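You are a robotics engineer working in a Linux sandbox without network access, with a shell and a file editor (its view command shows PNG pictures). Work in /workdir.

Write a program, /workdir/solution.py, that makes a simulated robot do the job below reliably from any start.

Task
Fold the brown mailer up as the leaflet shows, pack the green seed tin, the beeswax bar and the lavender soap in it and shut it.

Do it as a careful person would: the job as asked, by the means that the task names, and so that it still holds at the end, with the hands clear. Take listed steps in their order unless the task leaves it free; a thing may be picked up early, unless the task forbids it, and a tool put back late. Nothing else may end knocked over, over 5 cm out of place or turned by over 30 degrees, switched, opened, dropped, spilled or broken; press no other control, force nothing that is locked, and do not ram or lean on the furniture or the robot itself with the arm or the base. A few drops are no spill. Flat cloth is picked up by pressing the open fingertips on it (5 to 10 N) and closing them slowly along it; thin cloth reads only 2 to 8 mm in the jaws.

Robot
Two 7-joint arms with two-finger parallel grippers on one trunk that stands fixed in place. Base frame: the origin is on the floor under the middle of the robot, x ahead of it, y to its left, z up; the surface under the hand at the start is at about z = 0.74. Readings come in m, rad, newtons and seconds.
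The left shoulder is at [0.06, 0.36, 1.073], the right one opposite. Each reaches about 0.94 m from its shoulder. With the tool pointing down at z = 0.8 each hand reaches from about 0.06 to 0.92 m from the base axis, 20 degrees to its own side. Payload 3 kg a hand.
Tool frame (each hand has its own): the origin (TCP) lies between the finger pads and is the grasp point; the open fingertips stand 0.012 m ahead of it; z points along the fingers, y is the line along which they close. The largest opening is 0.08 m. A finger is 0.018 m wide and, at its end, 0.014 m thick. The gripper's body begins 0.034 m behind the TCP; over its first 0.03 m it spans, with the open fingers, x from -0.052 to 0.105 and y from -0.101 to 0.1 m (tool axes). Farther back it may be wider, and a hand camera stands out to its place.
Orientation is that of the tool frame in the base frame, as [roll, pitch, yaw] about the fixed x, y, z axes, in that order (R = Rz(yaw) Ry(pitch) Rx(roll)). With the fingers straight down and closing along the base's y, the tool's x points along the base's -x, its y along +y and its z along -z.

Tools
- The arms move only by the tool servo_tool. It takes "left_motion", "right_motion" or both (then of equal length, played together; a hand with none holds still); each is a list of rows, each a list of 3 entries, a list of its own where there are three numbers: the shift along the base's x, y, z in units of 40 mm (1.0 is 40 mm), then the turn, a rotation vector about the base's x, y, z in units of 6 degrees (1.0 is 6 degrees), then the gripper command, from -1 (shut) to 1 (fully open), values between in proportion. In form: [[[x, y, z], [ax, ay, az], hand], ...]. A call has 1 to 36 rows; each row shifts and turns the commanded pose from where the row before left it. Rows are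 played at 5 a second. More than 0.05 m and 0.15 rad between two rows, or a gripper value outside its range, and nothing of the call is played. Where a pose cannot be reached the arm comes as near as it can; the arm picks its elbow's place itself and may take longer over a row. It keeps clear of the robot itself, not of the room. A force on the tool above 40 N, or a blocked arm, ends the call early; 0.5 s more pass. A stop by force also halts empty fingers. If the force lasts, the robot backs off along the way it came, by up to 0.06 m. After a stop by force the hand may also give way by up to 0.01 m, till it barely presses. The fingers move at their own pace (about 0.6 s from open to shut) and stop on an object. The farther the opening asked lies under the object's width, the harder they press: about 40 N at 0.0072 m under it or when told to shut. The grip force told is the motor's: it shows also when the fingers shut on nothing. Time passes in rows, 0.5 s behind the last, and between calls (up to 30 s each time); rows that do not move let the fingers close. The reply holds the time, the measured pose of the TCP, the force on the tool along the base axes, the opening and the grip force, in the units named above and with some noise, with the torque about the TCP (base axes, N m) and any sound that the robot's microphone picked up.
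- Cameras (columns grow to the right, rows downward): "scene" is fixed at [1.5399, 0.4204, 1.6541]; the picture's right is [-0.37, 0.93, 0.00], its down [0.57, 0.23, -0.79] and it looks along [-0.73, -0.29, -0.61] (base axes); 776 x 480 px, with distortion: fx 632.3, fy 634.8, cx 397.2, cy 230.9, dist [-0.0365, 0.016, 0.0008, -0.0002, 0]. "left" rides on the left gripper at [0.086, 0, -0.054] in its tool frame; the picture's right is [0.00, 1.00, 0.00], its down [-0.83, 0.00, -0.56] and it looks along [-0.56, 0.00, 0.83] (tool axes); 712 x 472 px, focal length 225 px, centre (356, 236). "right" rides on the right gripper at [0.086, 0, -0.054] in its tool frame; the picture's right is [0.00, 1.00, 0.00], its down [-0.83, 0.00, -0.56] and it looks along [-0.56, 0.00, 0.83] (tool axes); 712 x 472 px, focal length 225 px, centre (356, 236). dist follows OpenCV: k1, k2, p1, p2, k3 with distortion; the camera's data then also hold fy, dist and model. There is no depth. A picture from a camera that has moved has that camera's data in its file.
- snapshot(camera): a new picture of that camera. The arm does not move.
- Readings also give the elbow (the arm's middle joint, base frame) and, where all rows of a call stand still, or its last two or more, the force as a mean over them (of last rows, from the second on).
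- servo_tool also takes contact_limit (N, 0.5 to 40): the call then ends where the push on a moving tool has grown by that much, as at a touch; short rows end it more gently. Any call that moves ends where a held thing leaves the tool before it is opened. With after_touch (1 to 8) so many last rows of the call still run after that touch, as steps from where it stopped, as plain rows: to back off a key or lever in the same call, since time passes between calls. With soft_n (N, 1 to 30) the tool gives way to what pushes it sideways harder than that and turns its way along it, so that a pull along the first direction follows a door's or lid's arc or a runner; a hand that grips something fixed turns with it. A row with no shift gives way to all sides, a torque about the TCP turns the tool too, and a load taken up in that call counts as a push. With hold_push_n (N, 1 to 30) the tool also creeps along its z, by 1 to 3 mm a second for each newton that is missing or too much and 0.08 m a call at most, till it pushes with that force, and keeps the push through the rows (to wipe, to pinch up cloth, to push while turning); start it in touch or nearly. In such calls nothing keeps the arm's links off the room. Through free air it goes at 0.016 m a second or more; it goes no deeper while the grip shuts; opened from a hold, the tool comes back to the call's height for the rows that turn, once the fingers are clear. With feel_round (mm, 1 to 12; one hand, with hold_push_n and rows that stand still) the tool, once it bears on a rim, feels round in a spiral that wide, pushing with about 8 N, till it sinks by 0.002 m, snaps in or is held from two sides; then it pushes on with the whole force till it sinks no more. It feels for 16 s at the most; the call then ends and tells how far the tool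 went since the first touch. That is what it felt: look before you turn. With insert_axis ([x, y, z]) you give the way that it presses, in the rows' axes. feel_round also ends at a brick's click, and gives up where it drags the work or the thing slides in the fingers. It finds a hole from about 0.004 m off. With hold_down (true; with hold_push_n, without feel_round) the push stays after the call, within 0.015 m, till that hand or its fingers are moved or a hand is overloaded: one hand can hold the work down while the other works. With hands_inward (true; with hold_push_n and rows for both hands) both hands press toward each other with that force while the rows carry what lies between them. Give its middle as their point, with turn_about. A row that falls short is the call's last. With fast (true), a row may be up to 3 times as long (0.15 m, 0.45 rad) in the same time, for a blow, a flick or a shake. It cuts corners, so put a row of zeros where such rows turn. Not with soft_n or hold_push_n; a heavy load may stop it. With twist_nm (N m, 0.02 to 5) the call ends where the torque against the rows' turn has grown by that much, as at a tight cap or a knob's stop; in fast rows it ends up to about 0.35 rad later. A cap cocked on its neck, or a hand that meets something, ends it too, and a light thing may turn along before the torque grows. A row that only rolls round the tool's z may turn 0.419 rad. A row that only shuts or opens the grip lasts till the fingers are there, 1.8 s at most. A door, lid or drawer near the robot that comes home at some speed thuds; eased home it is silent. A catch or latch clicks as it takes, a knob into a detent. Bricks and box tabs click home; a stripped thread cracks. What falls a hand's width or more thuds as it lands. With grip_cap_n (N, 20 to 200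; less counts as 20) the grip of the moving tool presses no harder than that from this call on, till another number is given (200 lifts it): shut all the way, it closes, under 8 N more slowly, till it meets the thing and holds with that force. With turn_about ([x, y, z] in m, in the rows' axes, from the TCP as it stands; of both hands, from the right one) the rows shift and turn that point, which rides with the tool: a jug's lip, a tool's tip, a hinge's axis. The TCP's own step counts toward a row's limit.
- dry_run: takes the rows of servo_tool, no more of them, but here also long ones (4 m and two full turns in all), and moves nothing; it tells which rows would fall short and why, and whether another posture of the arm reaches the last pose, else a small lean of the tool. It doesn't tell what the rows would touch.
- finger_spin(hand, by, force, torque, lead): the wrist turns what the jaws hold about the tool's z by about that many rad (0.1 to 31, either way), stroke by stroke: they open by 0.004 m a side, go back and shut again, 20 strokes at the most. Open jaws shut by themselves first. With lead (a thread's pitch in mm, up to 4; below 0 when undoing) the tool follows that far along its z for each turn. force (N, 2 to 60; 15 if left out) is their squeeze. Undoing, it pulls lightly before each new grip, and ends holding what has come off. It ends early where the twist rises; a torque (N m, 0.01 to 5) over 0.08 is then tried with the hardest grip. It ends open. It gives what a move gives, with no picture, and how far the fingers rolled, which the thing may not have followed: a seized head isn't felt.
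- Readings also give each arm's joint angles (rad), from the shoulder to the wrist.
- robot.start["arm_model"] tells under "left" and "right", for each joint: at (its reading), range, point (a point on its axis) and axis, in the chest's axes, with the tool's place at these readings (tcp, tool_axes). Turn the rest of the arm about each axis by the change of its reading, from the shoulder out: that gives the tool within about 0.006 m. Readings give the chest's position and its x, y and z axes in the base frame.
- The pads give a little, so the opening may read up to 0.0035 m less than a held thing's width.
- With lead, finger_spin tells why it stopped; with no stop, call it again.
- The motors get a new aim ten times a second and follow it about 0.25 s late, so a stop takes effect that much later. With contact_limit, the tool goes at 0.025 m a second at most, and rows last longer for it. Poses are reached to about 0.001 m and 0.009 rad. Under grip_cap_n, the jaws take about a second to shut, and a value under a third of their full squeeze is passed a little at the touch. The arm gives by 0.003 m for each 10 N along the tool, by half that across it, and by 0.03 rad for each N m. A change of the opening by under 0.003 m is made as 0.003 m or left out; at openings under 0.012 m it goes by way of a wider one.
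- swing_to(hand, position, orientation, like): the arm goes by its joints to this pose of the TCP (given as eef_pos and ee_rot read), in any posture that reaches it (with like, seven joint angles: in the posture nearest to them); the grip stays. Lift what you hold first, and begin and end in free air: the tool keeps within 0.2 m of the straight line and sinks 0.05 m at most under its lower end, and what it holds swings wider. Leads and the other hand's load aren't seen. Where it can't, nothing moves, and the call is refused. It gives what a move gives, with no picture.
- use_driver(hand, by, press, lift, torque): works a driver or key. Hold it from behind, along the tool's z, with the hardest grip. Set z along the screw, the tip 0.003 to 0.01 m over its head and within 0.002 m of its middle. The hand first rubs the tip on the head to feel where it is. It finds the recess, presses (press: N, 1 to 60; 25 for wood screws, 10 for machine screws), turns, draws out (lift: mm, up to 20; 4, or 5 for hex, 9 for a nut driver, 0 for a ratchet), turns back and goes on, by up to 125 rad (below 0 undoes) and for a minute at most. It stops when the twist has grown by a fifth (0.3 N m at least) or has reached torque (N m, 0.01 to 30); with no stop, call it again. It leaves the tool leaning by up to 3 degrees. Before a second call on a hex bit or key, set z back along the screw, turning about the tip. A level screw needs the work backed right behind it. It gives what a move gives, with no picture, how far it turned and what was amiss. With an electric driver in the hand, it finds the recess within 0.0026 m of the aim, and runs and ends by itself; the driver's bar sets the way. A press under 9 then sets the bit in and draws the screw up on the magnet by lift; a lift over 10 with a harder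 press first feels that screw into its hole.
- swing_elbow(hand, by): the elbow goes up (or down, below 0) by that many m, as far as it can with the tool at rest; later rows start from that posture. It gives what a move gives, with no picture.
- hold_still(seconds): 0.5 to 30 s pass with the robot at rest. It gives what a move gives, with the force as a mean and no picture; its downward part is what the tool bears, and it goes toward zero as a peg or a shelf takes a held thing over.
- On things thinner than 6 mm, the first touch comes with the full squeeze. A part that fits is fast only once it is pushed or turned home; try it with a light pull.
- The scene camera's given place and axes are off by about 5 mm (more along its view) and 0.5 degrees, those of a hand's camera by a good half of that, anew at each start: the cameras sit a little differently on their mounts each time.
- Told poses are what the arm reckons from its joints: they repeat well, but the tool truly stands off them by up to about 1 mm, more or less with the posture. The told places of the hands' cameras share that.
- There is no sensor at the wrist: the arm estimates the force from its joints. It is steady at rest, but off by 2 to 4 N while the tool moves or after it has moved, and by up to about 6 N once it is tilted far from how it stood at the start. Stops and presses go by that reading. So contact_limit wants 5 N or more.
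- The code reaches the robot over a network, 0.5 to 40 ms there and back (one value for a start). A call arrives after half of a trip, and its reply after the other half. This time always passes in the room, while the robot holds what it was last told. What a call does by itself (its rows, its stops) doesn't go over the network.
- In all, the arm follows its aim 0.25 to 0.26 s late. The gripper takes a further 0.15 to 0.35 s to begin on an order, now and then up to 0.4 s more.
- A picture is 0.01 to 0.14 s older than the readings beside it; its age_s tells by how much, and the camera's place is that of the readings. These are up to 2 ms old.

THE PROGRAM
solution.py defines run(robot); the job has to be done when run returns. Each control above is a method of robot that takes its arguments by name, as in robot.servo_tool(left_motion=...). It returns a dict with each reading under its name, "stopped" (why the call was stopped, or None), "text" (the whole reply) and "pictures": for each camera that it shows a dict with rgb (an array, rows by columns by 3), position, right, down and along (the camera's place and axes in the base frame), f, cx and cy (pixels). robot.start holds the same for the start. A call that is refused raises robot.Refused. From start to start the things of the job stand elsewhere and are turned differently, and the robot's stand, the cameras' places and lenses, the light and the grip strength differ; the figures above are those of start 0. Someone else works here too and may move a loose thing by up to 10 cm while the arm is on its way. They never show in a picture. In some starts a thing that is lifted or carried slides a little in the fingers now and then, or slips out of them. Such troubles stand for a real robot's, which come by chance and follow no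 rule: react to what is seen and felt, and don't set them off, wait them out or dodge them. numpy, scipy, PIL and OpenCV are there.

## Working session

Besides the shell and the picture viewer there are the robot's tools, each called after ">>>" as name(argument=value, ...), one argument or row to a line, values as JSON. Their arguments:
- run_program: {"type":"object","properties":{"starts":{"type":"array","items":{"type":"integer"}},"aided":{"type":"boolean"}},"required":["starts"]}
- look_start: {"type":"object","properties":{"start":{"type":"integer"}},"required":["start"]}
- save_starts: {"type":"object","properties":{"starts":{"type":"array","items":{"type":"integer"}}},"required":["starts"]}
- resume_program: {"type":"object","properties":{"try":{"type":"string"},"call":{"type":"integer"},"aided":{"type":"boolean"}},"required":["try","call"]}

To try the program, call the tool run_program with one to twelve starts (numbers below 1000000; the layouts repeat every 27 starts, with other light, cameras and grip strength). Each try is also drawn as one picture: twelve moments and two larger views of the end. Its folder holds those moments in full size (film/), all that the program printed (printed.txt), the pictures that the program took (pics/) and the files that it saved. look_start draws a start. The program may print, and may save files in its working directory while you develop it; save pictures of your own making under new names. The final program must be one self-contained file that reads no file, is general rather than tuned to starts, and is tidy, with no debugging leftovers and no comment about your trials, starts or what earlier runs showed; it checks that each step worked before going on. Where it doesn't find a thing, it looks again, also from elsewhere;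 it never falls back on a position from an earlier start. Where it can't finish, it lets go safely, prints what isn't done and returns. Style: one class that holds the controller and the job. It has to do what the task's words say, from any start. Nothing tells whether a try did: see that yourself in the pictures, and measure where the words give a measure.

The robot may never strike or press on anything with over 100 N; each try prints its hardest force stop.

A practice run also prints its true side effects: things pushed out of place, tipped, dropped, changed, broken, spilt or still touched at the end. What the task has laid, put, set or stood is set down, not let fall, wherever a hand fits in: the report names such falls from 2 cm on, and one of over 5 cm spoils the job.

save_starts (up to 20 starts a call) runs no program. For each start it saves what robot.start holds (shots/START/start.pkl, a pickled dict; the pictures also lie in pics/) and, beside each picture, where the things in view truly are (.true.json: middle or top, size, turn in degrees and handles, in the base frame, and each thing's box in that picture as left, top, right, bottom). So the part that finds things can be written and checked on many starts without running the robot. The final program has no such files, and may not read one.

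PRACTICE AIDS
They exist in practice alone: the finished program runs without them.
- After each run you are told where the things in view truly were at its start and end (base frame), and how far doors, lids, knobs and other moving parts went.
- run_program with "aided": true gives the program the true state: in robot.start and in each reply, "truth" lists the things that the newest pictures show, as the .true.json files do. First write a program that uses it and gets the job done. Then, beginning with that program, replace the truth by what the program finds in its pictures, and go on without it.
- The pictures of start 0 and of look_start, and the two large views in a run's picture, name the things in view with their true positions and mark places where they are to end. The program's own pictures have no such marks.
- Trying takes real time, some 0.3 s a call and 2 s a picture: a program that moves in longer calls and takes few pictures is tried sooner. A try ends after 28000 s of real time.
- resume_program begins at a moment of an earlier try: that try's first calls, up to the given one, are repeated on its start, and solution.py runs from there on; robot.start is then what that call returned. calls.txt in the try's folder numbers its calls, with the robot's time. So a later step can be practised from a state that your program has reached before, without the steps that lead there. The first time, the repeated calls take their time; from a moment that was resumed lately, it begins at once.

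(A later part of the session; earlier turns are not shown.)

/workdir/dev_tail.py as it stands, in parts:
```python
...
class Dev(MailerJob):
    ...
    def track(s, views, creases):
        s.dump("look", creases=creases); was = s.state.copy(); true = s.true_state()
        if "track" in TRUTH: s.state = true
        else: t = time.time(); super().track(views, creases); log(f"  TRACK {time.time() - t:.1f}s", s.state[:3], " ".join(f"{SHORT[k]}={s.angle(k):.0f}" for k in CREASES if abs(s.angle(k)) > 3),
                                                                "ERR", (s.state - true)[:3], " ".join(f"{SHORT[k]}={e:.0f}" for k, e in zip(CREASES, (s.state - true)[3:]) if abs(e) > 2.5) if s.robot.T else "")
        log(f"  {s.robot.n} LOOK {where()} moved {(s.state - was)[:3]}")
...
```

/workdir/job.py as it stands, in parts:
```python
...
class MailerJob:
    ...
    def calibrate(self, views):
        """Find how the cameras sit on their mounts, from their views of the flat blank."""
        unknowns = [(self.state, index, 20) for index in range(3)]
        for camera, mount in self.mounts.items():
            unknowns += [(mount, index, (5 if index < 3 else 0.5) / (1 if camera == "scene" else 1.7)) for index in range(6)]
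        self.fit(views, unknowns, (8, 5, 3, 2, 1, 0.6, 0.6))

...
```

```bash
cd /workdir; sed -n 300,560p src/f_fold.py; cat off.py sh.py ov.py t1.py
```

```text
        self.work("left", back(40, 55), *map(back, (55, 70, 85, 100, 115, 130, 138, 144, 150)), step=6)
        self.wait(2)
        self.lift_off(14)
        self.work("right", (np.array([-10, -55, 70]), leaning), (np.array([0, -105, 75]), leaning), outside, step=12)
        self.work("left", back(148, 47, 34), back(152, 47, 30), back(156, 47, 28), back(160, 47, 26), step=3, sweep=2.5)
        self.wait(12)
        self.work("left", back(148, 47, 34), back(134), step=6)
        self.work("right", front(42, 55, 26), front(60, 47, 34), *map(front, (75, 90, 110, 125, 135)),
                  front(143, 47, 40), front(149, 47, 37), front(154, 47, 35), step=5, sweep=3)
        self.wait(12)
        ease = ((130,), (110,), (90,), (70, 50, 34), (45, 65, 25))
        self.move([self.world(back(*values)) for values in ease], [self.world(front(*values)) for values in ease], step=10)
        self.move([self.world(back(30, 110, 35)), self.world(back(40, 200, 25))], [self.world(front(60, 110, 15))])
        self.expect({"front": 86, "back": 85, "lid": -17})
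        self.expect({(ear, side): -11 for ear in ("front ear", "back ear") for side in (1, -1)})
        self.park(*HANDS)
        self.look("front", "back", "lid")

    # ------------------------------------------------------------------ ears and side walls

    def fold_ears(self, side):
        """Hold the front wall with one hand and bend both ears of a side in with the other."""
        hand = "right" if side > 0 else "left"

        def back(angle, radius, height, swivel, lean_y, lean_x, wall):
            return self.on_ear(side, 1, wall, angle, radius, height, down(-90 + side * swivel, lean_y, side * lean_x))

        def front(angle, radius, height, lean_y, lean_x):
            return self.on_ear(side, -1, 87, angle, radius, height, down(-90, lean_y, side * lean_x))

        def beside(x, y, z, axes=down(-90 + side * 20, -2, 25 * side)):
            return np.array([side * x, y, z]), axes, 0

        behind = [beside(175, 30, 100), beside(160, 60, 30), beside(158, 81, 16), beside(135, 81, 15)]
        backs = [back(*values) for values in (
            (15, 43, 14, 20, 0, 25, 85), (30, 41, 14, 15, 2, 25, 88), (45, 40, 14, 5, 0, 25, 88), (60, 39, 14, 0, -8, 25, 88),
            (75, 38, 15, 0, -13, 23, 88), (90, 36, 16, 0, -14, 20, 88), (120, 33, 18, 0, -14, 10, 83),
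            (140, 31, 21, 0, -14, 5, 76), (155, 31, 23, 0, -12, 2, 70), (165, 31, 25, 0, -10, 0, 66))]
        fronts = [front(*values) for values in (
            (-28, 38, 24, -3, 18), (0, 36, 24, -3, 18), (30, 35, 24, -3, 20), (60, 34, 24, -3, 22), (90, 34, 24, -3, 22),
            (120, 33, 24, 0, 16), (140, 33, 26, 0, 12), (155, 33, 28, 2, 10), (165, 33, 29, 3, 8))]
        poses = self.roll_poses(side)
        poses[hand] += [behind[2], backs[-1], fronts[0]]
        self.settle(poses, FLAPS, -90)
        way = behind + backs[::3] + fronts[::4]
        self.take_hold(OTHER[hand], partial(self.front_hold, OTHER[hand]), partner=way)
        self.come(hand, *way)
        self.look()
        if self.angle(("back ear", side)) < 80:
            self.work(hand, *behind[1:], step=12)
            self.work(hand, *backs, step=7)
            self.wait(10)
            self.work(hand, *backs[7:4:-1], beside(120, 8, 25, down(-90, -14, 20 * side)), beside(135, -20, 75, fronts[0][1]), step=9)
            self.expect({("back ear", side): 97, "back": 69})
        if self.angle(("front ear", side)) < 80:
            self.work(hand, raised(fronts[0], 50), fronts[0], step=15)
            self.work(hand, *fronts[1:], step=7)
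            self.wait(10)
            self.work(hand, *fronts[6:3:-1], beside(120, -22, 30, fronts[4][1]), beside(135, -30, 100, fronts[4][1]), step=9)
            self.expect({("front ear", side): 98})
        self.let_go(OTHER[hand])
        self.park(*HANDS)
        self.look(("back ear", side), ("front ear", side), "back")

    def right_back_wall(self, hand):
        """Bending the ears has pushed the back wall out: pull it upright again by one of them."""
        side = -SIDE[hand]
        crease = np.array([0, 51.5, 1.5])

        def on_ear(wall):
            spin = turn(x=wall - 69)
            return crease + spin @ (side * 86, -9.5, 40.5), spin @ down(-90, 8)

        wall = self.angle("back")
        self.come(hand, (*raised(on_ear(wall), 55), 28), on_ear(wall), on_ear(97))
        self.work(hand, on_ear(wall), step=10)
        self.grip(hand, 0, 20)
        self.work(hand, *map(on_ear, np.linspace(wall, 97, 4)), step=4, sweep=4)
        self.wait(8)
        self.grip(hand, 24)
        self.shift(hand, back=45, step=12)
        self.expect({"back": 85, ("back ear", side): 91})

    def roll_poses(self, side):
        hand = "right" if side > 0 else "left"
        return {hand: [self.on_flap(side, 0, 0, 56.4, 25, 10, 10, -22, out=15), self.astride(side, 96, 10, 20)],
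                OTHER[hand]: [self.front_hold(OTHER[hand])]}

    def roll_side(self, side):
        """Stand a side flap up, roll it over the ears and press its tab into the slot in the floor."""
        hand = "right" if side > 0 else "left"
        holder = OTHER[hand]
        self.settle(self.roll_poses(side), FLAPS, -90)
        self.take_hold(holder, partial(self.front_hold, holder), partner=self.roll_poses(side)[hand])
        if self.angle("back") < 82:
            self.right_back_wall(hand)

        def flap(*values, **named):
            return self.on_flap(side, *values, **named)

        under = flap(0, 0, 56.4, 25, 10, 10, -22, out=15)
        if self.angle(("outer", side)) < 25:
            self.come(hand, raised(under, 70), under, flap(60, 40, 44, 18), self.astride(side, 96, 10, 20))
            self.look()
            hold = self.local(self.aim[holder][0]), turn(z=-self.yaw) @ self.aim[holder][1]
            self.move(**{hand: [self.world(under)], holder: [self.world(self.tilted(side, 10, hold))]}, step=12, sweep=2)
            lift = ((0, 0, 10, 10), (10, 2, 11, 7), (20, 8, 11, 3), (30, 15, 11, 0), (42, 24, 11, 0))
            self.move(**{hand: [self.world(flap(outer, bend, 56.4, 25, deeper, tilt, -22)) for outer, bend, deeper, tilt in lift],
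                         holder: [self.world(self.tilted(side, values[3], hold)) for values in lift]}, step=6, sweep=1.2)
            over = ((52, 33, 22, -18), (62, 42, 18, -12), (75, 52, 12, -6), (88, 65, 6, 0), (92, 80, 3, 0))
            self.work(hand, *[flap(outer, bend, 44, lean, y=y) for outer, bend, lean, y in over], step=8)
            self.wait(5)
            self.work(hand, flap(75, 62, 44, 10), flap(60, 52, 44, 12), flap(45, 45, 44, 12), flap(45, 45, 44, 12, out=25), step=12)
        else:
            self.come(hand, raised(flap(35, 45, 44, 12, out=35), 80), self.astride(side, 96, 10, 20))
            self.work(hand, flap(35, 45, 44, 12, out=35), step=12)
        self.work(hand, flap(45, 45, 44, 12, out=25, gap=54), step=12)
        self.grip(hand, 54)
        self.work(hand, *[flap(outer, bend, 46, 12, gap=54) for outer, bend in ((50, 50), (62, 55), (78, 65), (88, 78))], step=8)
        self.work(hand, self.astride(side, 103, 50, 54, 12), self.astride(side, 96.5, 48, 54, 12), step=4)
        for x, z, gap, lean in ((96.5, 38, 52, 6), (96.5, 30, 42, 0), (96.5, 24, 32, 0), (96, 21, 22, 0), (96, 21, 15, 0)):
            self.insist(hand, self.astride(side, x, z, gap, lean), step=4)
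            self.grip(hand, gap)
        self.insist(hand, self.astride(side, 95.5, 21, 10), step=4)
        self.grip(hand, 0, 20)
        self.insist(hand, self.astride(side, 95.5, 9, 10), step=1.5)
        self.grip(hand, 24)
        upright = down(-90)
        self.work(hand, (np.array([side * 90, 0, 30]), upright), (np.array([side * 88, 0, 85]), upright), step=10)
        self.grip(hand, 0)
        self.work(hand, (np.array([side * 88, 0, 70]), upright), step=10)
        self.work(hand, (np.array([side * 88, 0, 53]), upright), step=1.2, contact_limit=18)
        self.work(hand, (np.array([side * 88, 0, 100]), upright), step=12)
        self.expect({("outer", side): 90, ("top", side): 90, ("inner", side): 90, "front": 88, "back": 88,
                     ("front ear", side): 90, ("back ear", side): 90})
        self.let_go(holder)
        self.park(*HANDS)
        self.look(("outer", side))

    def insist(self, hand, pose, **options):
        """Go to a pose about the mailer, also where the card slides in the jaws on the way."""
        for _ in range(4):
            if not self.work(hand, pose, **options):
                return

    # ------------------------------------------------------------------ the lid

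    def fold_wing(self, side):
        """Hold the far side wall and bend a wing round until it springs back to just inside square."""
        hand = "right" if side > 0 else "left"
        lid = self.angle("lid")

        def wing(*values, **named):
            return self.on_wing(side, *values, **named)

        start = min(-25, self.angle(("wing", side)) - 25)
        behind = [wing(start, 48, 38, lid, 0, out=45), wing(start, 48, 38, lid, 0)]
        way = [wing(*values) for values in (
            (10, 48, 38, lid + 4, 0), (30, 45, 37, lid + 10, -5), (55, 40, 35, lid + 12, -20), (90, 34, 33, -10, -45),
            (120, 30, 32, -20, -62), (140, 30, 32, -27, -72), (150, 30, 32, -31, -78), (154, 30, 32, -33, -79))]
        self.settle({hand: [behind[0], way[3], way[-1]], OTHER[hand]: [self.side_hold(OTHER[hand])]}, BOX, -90)
        self.take_hold(OTHER[hand], partial(self.side_hold, OTHER[hand]), partner=behind + way[1::2])
        self.come(hand, (np.array([side * 200, -20, 140]), behind[0][1], 0), *behind, *way[1::2])
        self.look()
        self.work(hand, behind[0])
        self.work(hand, behind[1], *way, step=8)
        self.wait(10)
        clear = wing(75, 34, 38, -20, -45)
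        self.work(hand, way[5], way[4], wing(90, 34, 33, -20, -45), clear, step=10)
        self.work(hand, (clear[0] + (side * 60, -60, 30), clear[1]))
        self.expect({("wing", side): 96})
        self.let_go(OTHER[hand], 32)
        self.park(*HANDS)
        self.look(("wing", side), "lid")

    def fold_tuck(self):
        """Take the tuck flap by its faces and turn it forward."""
        way = [self.round_tuck(*values) for values in ((-28, 25), (-30, 50), (-30, 75), (-30, 90), (-30, 100))]
        poses = [self.round_tuck(-17, 0), *way[::2]]
        self.settle({"left": poses, "right": [self.side_hold("right")]}, BOX, -90)
        self.take_hold("right", partial(self.side_hold, "right"), partner=poses)
        self.take_hold("left", lambda: self.round_tuck(self.angle("lid"), self.angle("tuck")), *way[::2])
        self.work("left", *way, step=8, sweep=4.5)
        self.wait(8)
        self.work("left", self.round_tuck(-28, 80), self.round_tuck(-26, 60), step=8, sweep=4.5)
        self.let_go("left")
        self.expect({"tuck": 53})
        self.let_go("right", 32)
        self.park(*HANDS)
        self.look("tuck", "lid")

    def shut(self):
        """Bring the lid down with one hand, steady it with the other while the flap is tucked in, and press it home."""
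        def stop(z, y=64.5):
            return np.array([0, y, z]), down(90, 2), 0

        def on_top(z):
            return np.array([0, -37, z]), down(-90, -25), 0

        self.settle({"right": [self.on_tuck(-17, 53, 30, 0, 50), self.on_tuck(52, 118, 30, 30), on_top(60)],
                     "left": [stop(11), stop(130, 100)]}, BOX, 0)
        lid, tuck = self.angle("lid"), self.angle("tuck")
        sweep = [self.on_tuck(*values) for values in ((lid, tuck, 34, 0), (lid + 8, tuck + 9, 34, 0), (4, 70, 34, 0), (20, 76, 34, 0),
                                                      (35, 78, 34, 0), (45, 78, 34, 10), (50, 78, 32, 15))]
        self.come("right", raised(self.on_tuck(lid, tuck, 30, 0, 15), 40), *sweep[::2], self.on_tuck(52, 118, 30, 30), on_top(60),
                  partner=[stop(130, 120), stop(11)])
        self.work("right", self.on_tuck(lid, tuck, 30, 0, 15))
        self.work("right", *sweep, step=8)
        self.expect({"lid": 45, "tuck": 78})
        self.come("left", stop(130, 120), stop(11))
        self.look()
        self.work("left", stop(90, 78), step=20)
        self.work("left", stop(44, 78), stop(44), stop(34), step=5)
        lag = 0.0
        for values, z in (((52, 95, 30, 25), 34), ((52, 110, 30, 30), 34), ((52, 118, 30, 30), 34), ((52, 118, 30, 30), 34),
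                          ((57, 117, 28, 30), 29.5), ((62, 115, 26, 30), 25), ((66, 113, 25, 30), 21.5), ((69, 111, 24, 30), 19)):
            self.move([self.world(stop(z))], [self.world(self.on_tuck(*values, deeper=lag))], step=4)
            give = {hand: self.local(self.pose(hand)[0]) - self.local(self.aim[hand][0]) for hand in HANDS}
            lag = give["left"][1] - give["right"][1]
        toward = turn(z=self.yaw)[:, 1]
        self.shift("right", -18 * toward, step=4)
        self.shift("right", -22 * toward + 40 * UP, step=10)
        self.work("left", stop(11), step=3)
        self.work("right", on_top(110))
        self.work("right", on_top(85), step=8)
        self.work("right", on_top(60), step=2.5)
        self.work("left", stop(11, 72), stop(100, 85), step=20)
        self.wait(5)
        self.work("right", on_top(75), step=3)
        self.work("right", on_top(120))
        self.expect({"lid": 91, "tuck": 92})
        self.park(*HANDS)
        self.look("lid")

    # ------------------------------------------------------------------ the job

    def steps(self):
        """The job in the leaflet's order: what each step is, how it is done and how to tell that it is."""
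        def laid_out():
            return abs(wrap(self.yaw - self.work_place[1])) < 9 and np.linalg.norm(self.centre - self.work_place[0]) < 25

        def within(low, high, *creases):
            return lambda: all(low < self.angle(crease) < high for crease in creases)

        yield "finding the things", self.survey, lambda: self.siding is not None
        yield "making room", self.clear_table, lambda: not self.in_the_way()
        yield "laying the blank out", self.lay_out, laid_out
        yield "raising the front wall", self.fold_front, within(68, 100, "front")
        yield "creasing the back wall", self.crease_back, within(28, 100, "back")
        yield "standing both walls up", self.fold_walls, within(79, 100, "front", "back")
        for side in (1, -1):
            yield "folding the ears in", partial(self.fold_ears, side), within(84, 125, ("front ear", side), ("back ear", side))
        for side in (-1, 1):
            yield "locking a side wall", partial(self.roll_side, side), within(82, 98, ("outer", side))
        for side in (1, -1):
            yield "folding a wing", partial(self.fold_wing, side), within(90, 115, ("wing", side))
        yield "folding the tuck flap", self.fold_tuck, within(35, 90, "tuck")
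        for name in PLACES:
            yield "packing the " + name, partial(self.pack, name), partial(self.packed.count, name)
        yield "shutting the lid", self.shut, within(86, 100, "lid")
"""offline job from a dump"""
import pickle, glob, numpy as np, cv2, types
from job import *
np.set_printoptions(precision=1, suppress=True, linewidth=200)
def job_at(run, step, n=None, start=None):
    d = glob.glob(f'/workdir/runs/{run:03}_*')[0]
    st = pickle.load(open(f'/workdir/shots/{int(d.split("start")[1]) % 27}/start.pkl', 'rb'))
    j = MailerJob(types.SimpleNamespace(start=st, Refused=KeyError))
    keep, T, _ = pickle.load(open(f'{d}/step{step:02}.pkl', 'rb')); vars(j).update(keep)
    if n is not None:
        u = pickle.load(open(glob.glob(f'{d}/d{n:04}_*.pkl')[0], 'rb')); j.reply = u['reply']; j.state = u['true']; j.dump = u
        j.aim = {h: j.pose(h) for h in HANDS}; j.gap = {h: j.opening(h) for h in HANDS}
    return j
import sys,pickle,cv2,glob,numpy as np
def load(run,n):
    f=glob.glob(f'/workdir/runs/{run:03}_*/d{n:04}_*.pkl')[0]; d=pickle.load(open(f,'rb'))
    for c,p in d['pics']: p['rgb']=cv2.imdecode(p['jpg'],1)
    return d
if __name__=='__main__':
    d=load(int(sys.argv[1]),int(sys.argv[2])); cams=sys.argv[3:] or ['scene','left','right']
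    ims=[cv2.resize(p['rgb'][...,::-1],(776,480)) for c,p in d['pics'] if c in cams]
    cv2.imwrite('pics/o.png',np.hstack(ims))
"""ov.py run n [n...] : crops of the three views with the true model"""
import sys
from off import *
from sh import load
def views_of(j, d):
    j.reply = d['reply']; return [j.view(c, p) for c, p in d['pics']]
def crop(j, view, rgb, states=(), size=420, pts=None):
    px = j.project(view, j.card_points()); lo, hi = px.min(0).clip(0), np.minimum(px.max(0), rgb.shape[1::-1])
    c, r = (lo + hi) / 2, max((hi - lo).max() / 2 + 10, 30); k = size / (2 * r)
    im = cv2.warpAffine(np.ascontiguousarray(rgb[..., ::-1]), np.array([[k, 0, size / 2 - k * c[0]], [0, k, size / 2 - k * c[1]]]), (size, size), flags=cv2.INTER_CUBIC)
    for st, col in states:
        keep = j.state; j.state = st; places = j.folded(); j.state = keep
        for name, (spin, shift) in places.items():
            P = np.c_[PANELS[name][3], np.full(len(PANELS[name][3]), 1.5)] @ spin.T + shift
            cv2.polylines(im, [np.int32(((j.project(view, P) - c) * k + size / 2) * 16)], True, col, 1, cv2.LINE_AA, 4)
    if pts is not None:
        for p, col in zip(*pts): cv2.circle(im, np.int32(((p - c) * k + size / 2) * 16), 14, col, -1, cv2.LINE_AA, 4)
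    return im
if __name__ == '__main__':
    run = int(sys.argv[1]); j = job_at(run, 5); rows = []
    for n in map(int, sys.argv[2:]):
        d = load(run, n); j.state = d['true']; vs = views_of(j, d)
        rows.append(np.hstack([crop(j, v, p['rgb']) for v, (c, p) in zip(vs, d['pics'])]))
    cv2.imwrite('pics/o.png', np.vstack(rows))
from ov import *
import time, job
def survey(j, run):
    S = pickle.load(open(glob.glob(f'runs/{run:03}_*/survey.pkl')[0], 'rb')); vs = []
    for c, p, r in S['views']: j.reply = r; vs.append(j.view(c, p))
    return S, vs
if __name__ == '__main__':
  for run in (62, 68):
    j = job_at(run, 2); S, vs = survey(j, run); j.state = S['state'].copy(); print('start err', (j.state - S['true'])[:3])
    t = time.time(); j.calibrate(vs); print(time.time() - t, (j.state - S['true'])[:3].round(2).tolist())
    for c, m in j.mounts.items(): print(c, m.round(2).tolist())
  cv2.imwrite('pics/o.png', np.vstack([np.hstack([crop(j, v, S['views'][i + k][1]['rgb'], [(j.state, (255, 0, 0))]) for k, v in enumerate(vs[i:i + 3])]) for i in (3, 6)]))
```

View /workdir/pics/o.png

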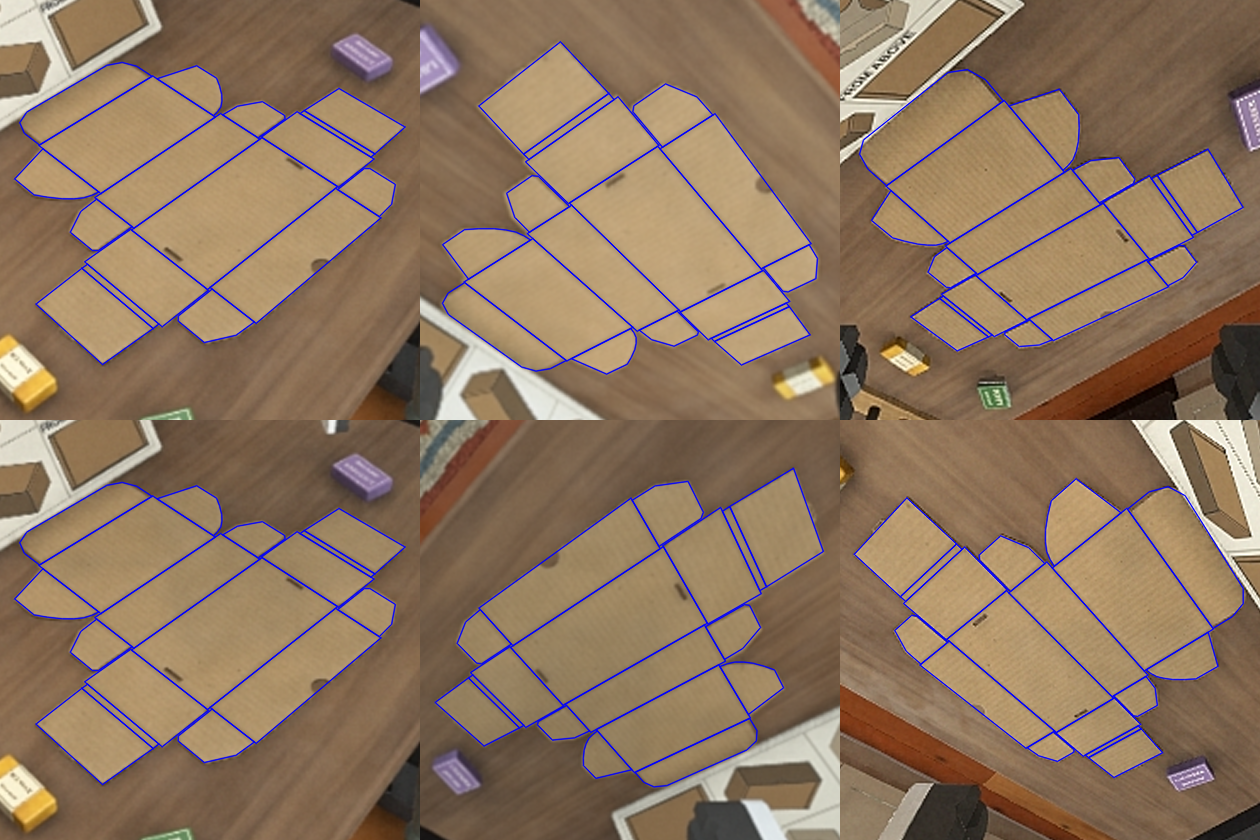

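```bash
cd /workdir; ls runs | tail -20; ls runs/068*/ runs/069*/ | head -150
```

```text
050_start14
051_start14
052_start14
053_start14
054_start14
055_start14
056_start14
057_start14
058_start14
059_start14
060_start14
061_start14
062_start14
063_start14
064_start14
065_start14
066_start14
067_start14
068_start14
069_start14
runs/068_start14/:
calls.txt
d0013_good.pkl
d0015_good.pkl
d0017_good.pkl
d0024_good.pkl
d0027_good.pkl
d0029_good.pkl
d0031_good.pkl
d0039_good.pkl
d0043_good.pkl
d0045_good.pkl
d0047_good.pkl
d0056_good.pkl
d0062_look.pkl
d0069_look.pkl
d0075_look.pkl
d0080_look.pkl
d0088_look.pkl
d0094_look.pkl
d0098_look.pkl
d0104_look.pkl
d0111_look.pkl
d0117_look.pkl
d0121_look.pkl
d0128_look.pkl
d0143_look.pkl
d0147_look.pkl
d0155_look.pkl
d0172_look.pkl
d0176_look.pkl
d0193_look.pkl
d0198_look.pkl
d0202_look.pkl
d0219_look.pkl
d0224_look.pkl
film
film.png
log.txt
pics
printed.txt
solution.py
step00.pkl
step01.pkl
step02.pkl
step03.pkl
step04.pkl
step05.pkl
survey.pkl

runs/069_start14/:
calls.txt
d0175_look.pkl
d0179_look.pkl
d0202_look.pkl
d0208_look.pkl
d0220_look.pkl
d0225_look.pkl
d0232_look.pkl
d0249_look.pkl
d0254_look.pkl
d0263_look.pkl
d0279_look.pkl
d0284_look.pkl
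d0300_look.pkl
d0336_look.pkl
d0341_look.pkl
d0348_look.pkl
d0384_look.pkl
d0390_look.pkl
d0397_look.pkl
d0412_look.pkl
d0418_look.pkl
d0427_look.pkl
d0442_look.pkl
d0447_look.pkl
d0455_look.pkl
d0472_look.pkl
d0477_good.pkl
d0479_good.pkl
d0481_good.pkl
d0490_look.pkl
d0500_packed.pkl
d0503_good.pkl
d0505_good.pkl
d0507_good.pkl
d0514_look.pkl
d0524_packed.pkl
d0527_good.pkl
d0529_good.pkl
d0531_good.pkl
d0538_look.pkl
d0545_packed.pkl
d0550_look.pkl
d0562_look.pkl
d0569_look.pkl
d0594_look.pkl
film
film.png
log.txt
pics
printed.txt
solution.py
step05.pkl
step06.pkl
step07.pkl
step08.pkl
step09.pkl
step10.pkl
step11.pkl
step12.pkl
step13.pkl
step14.pkl
step15.pkl
step16.pkl
```

```bash
cd /workdir
python3 ov.py 69 208 263 341 ; cp pics/o.png pics/o1.png; python3 ov.py 69 418 490 569
```

```text
(no output)
```

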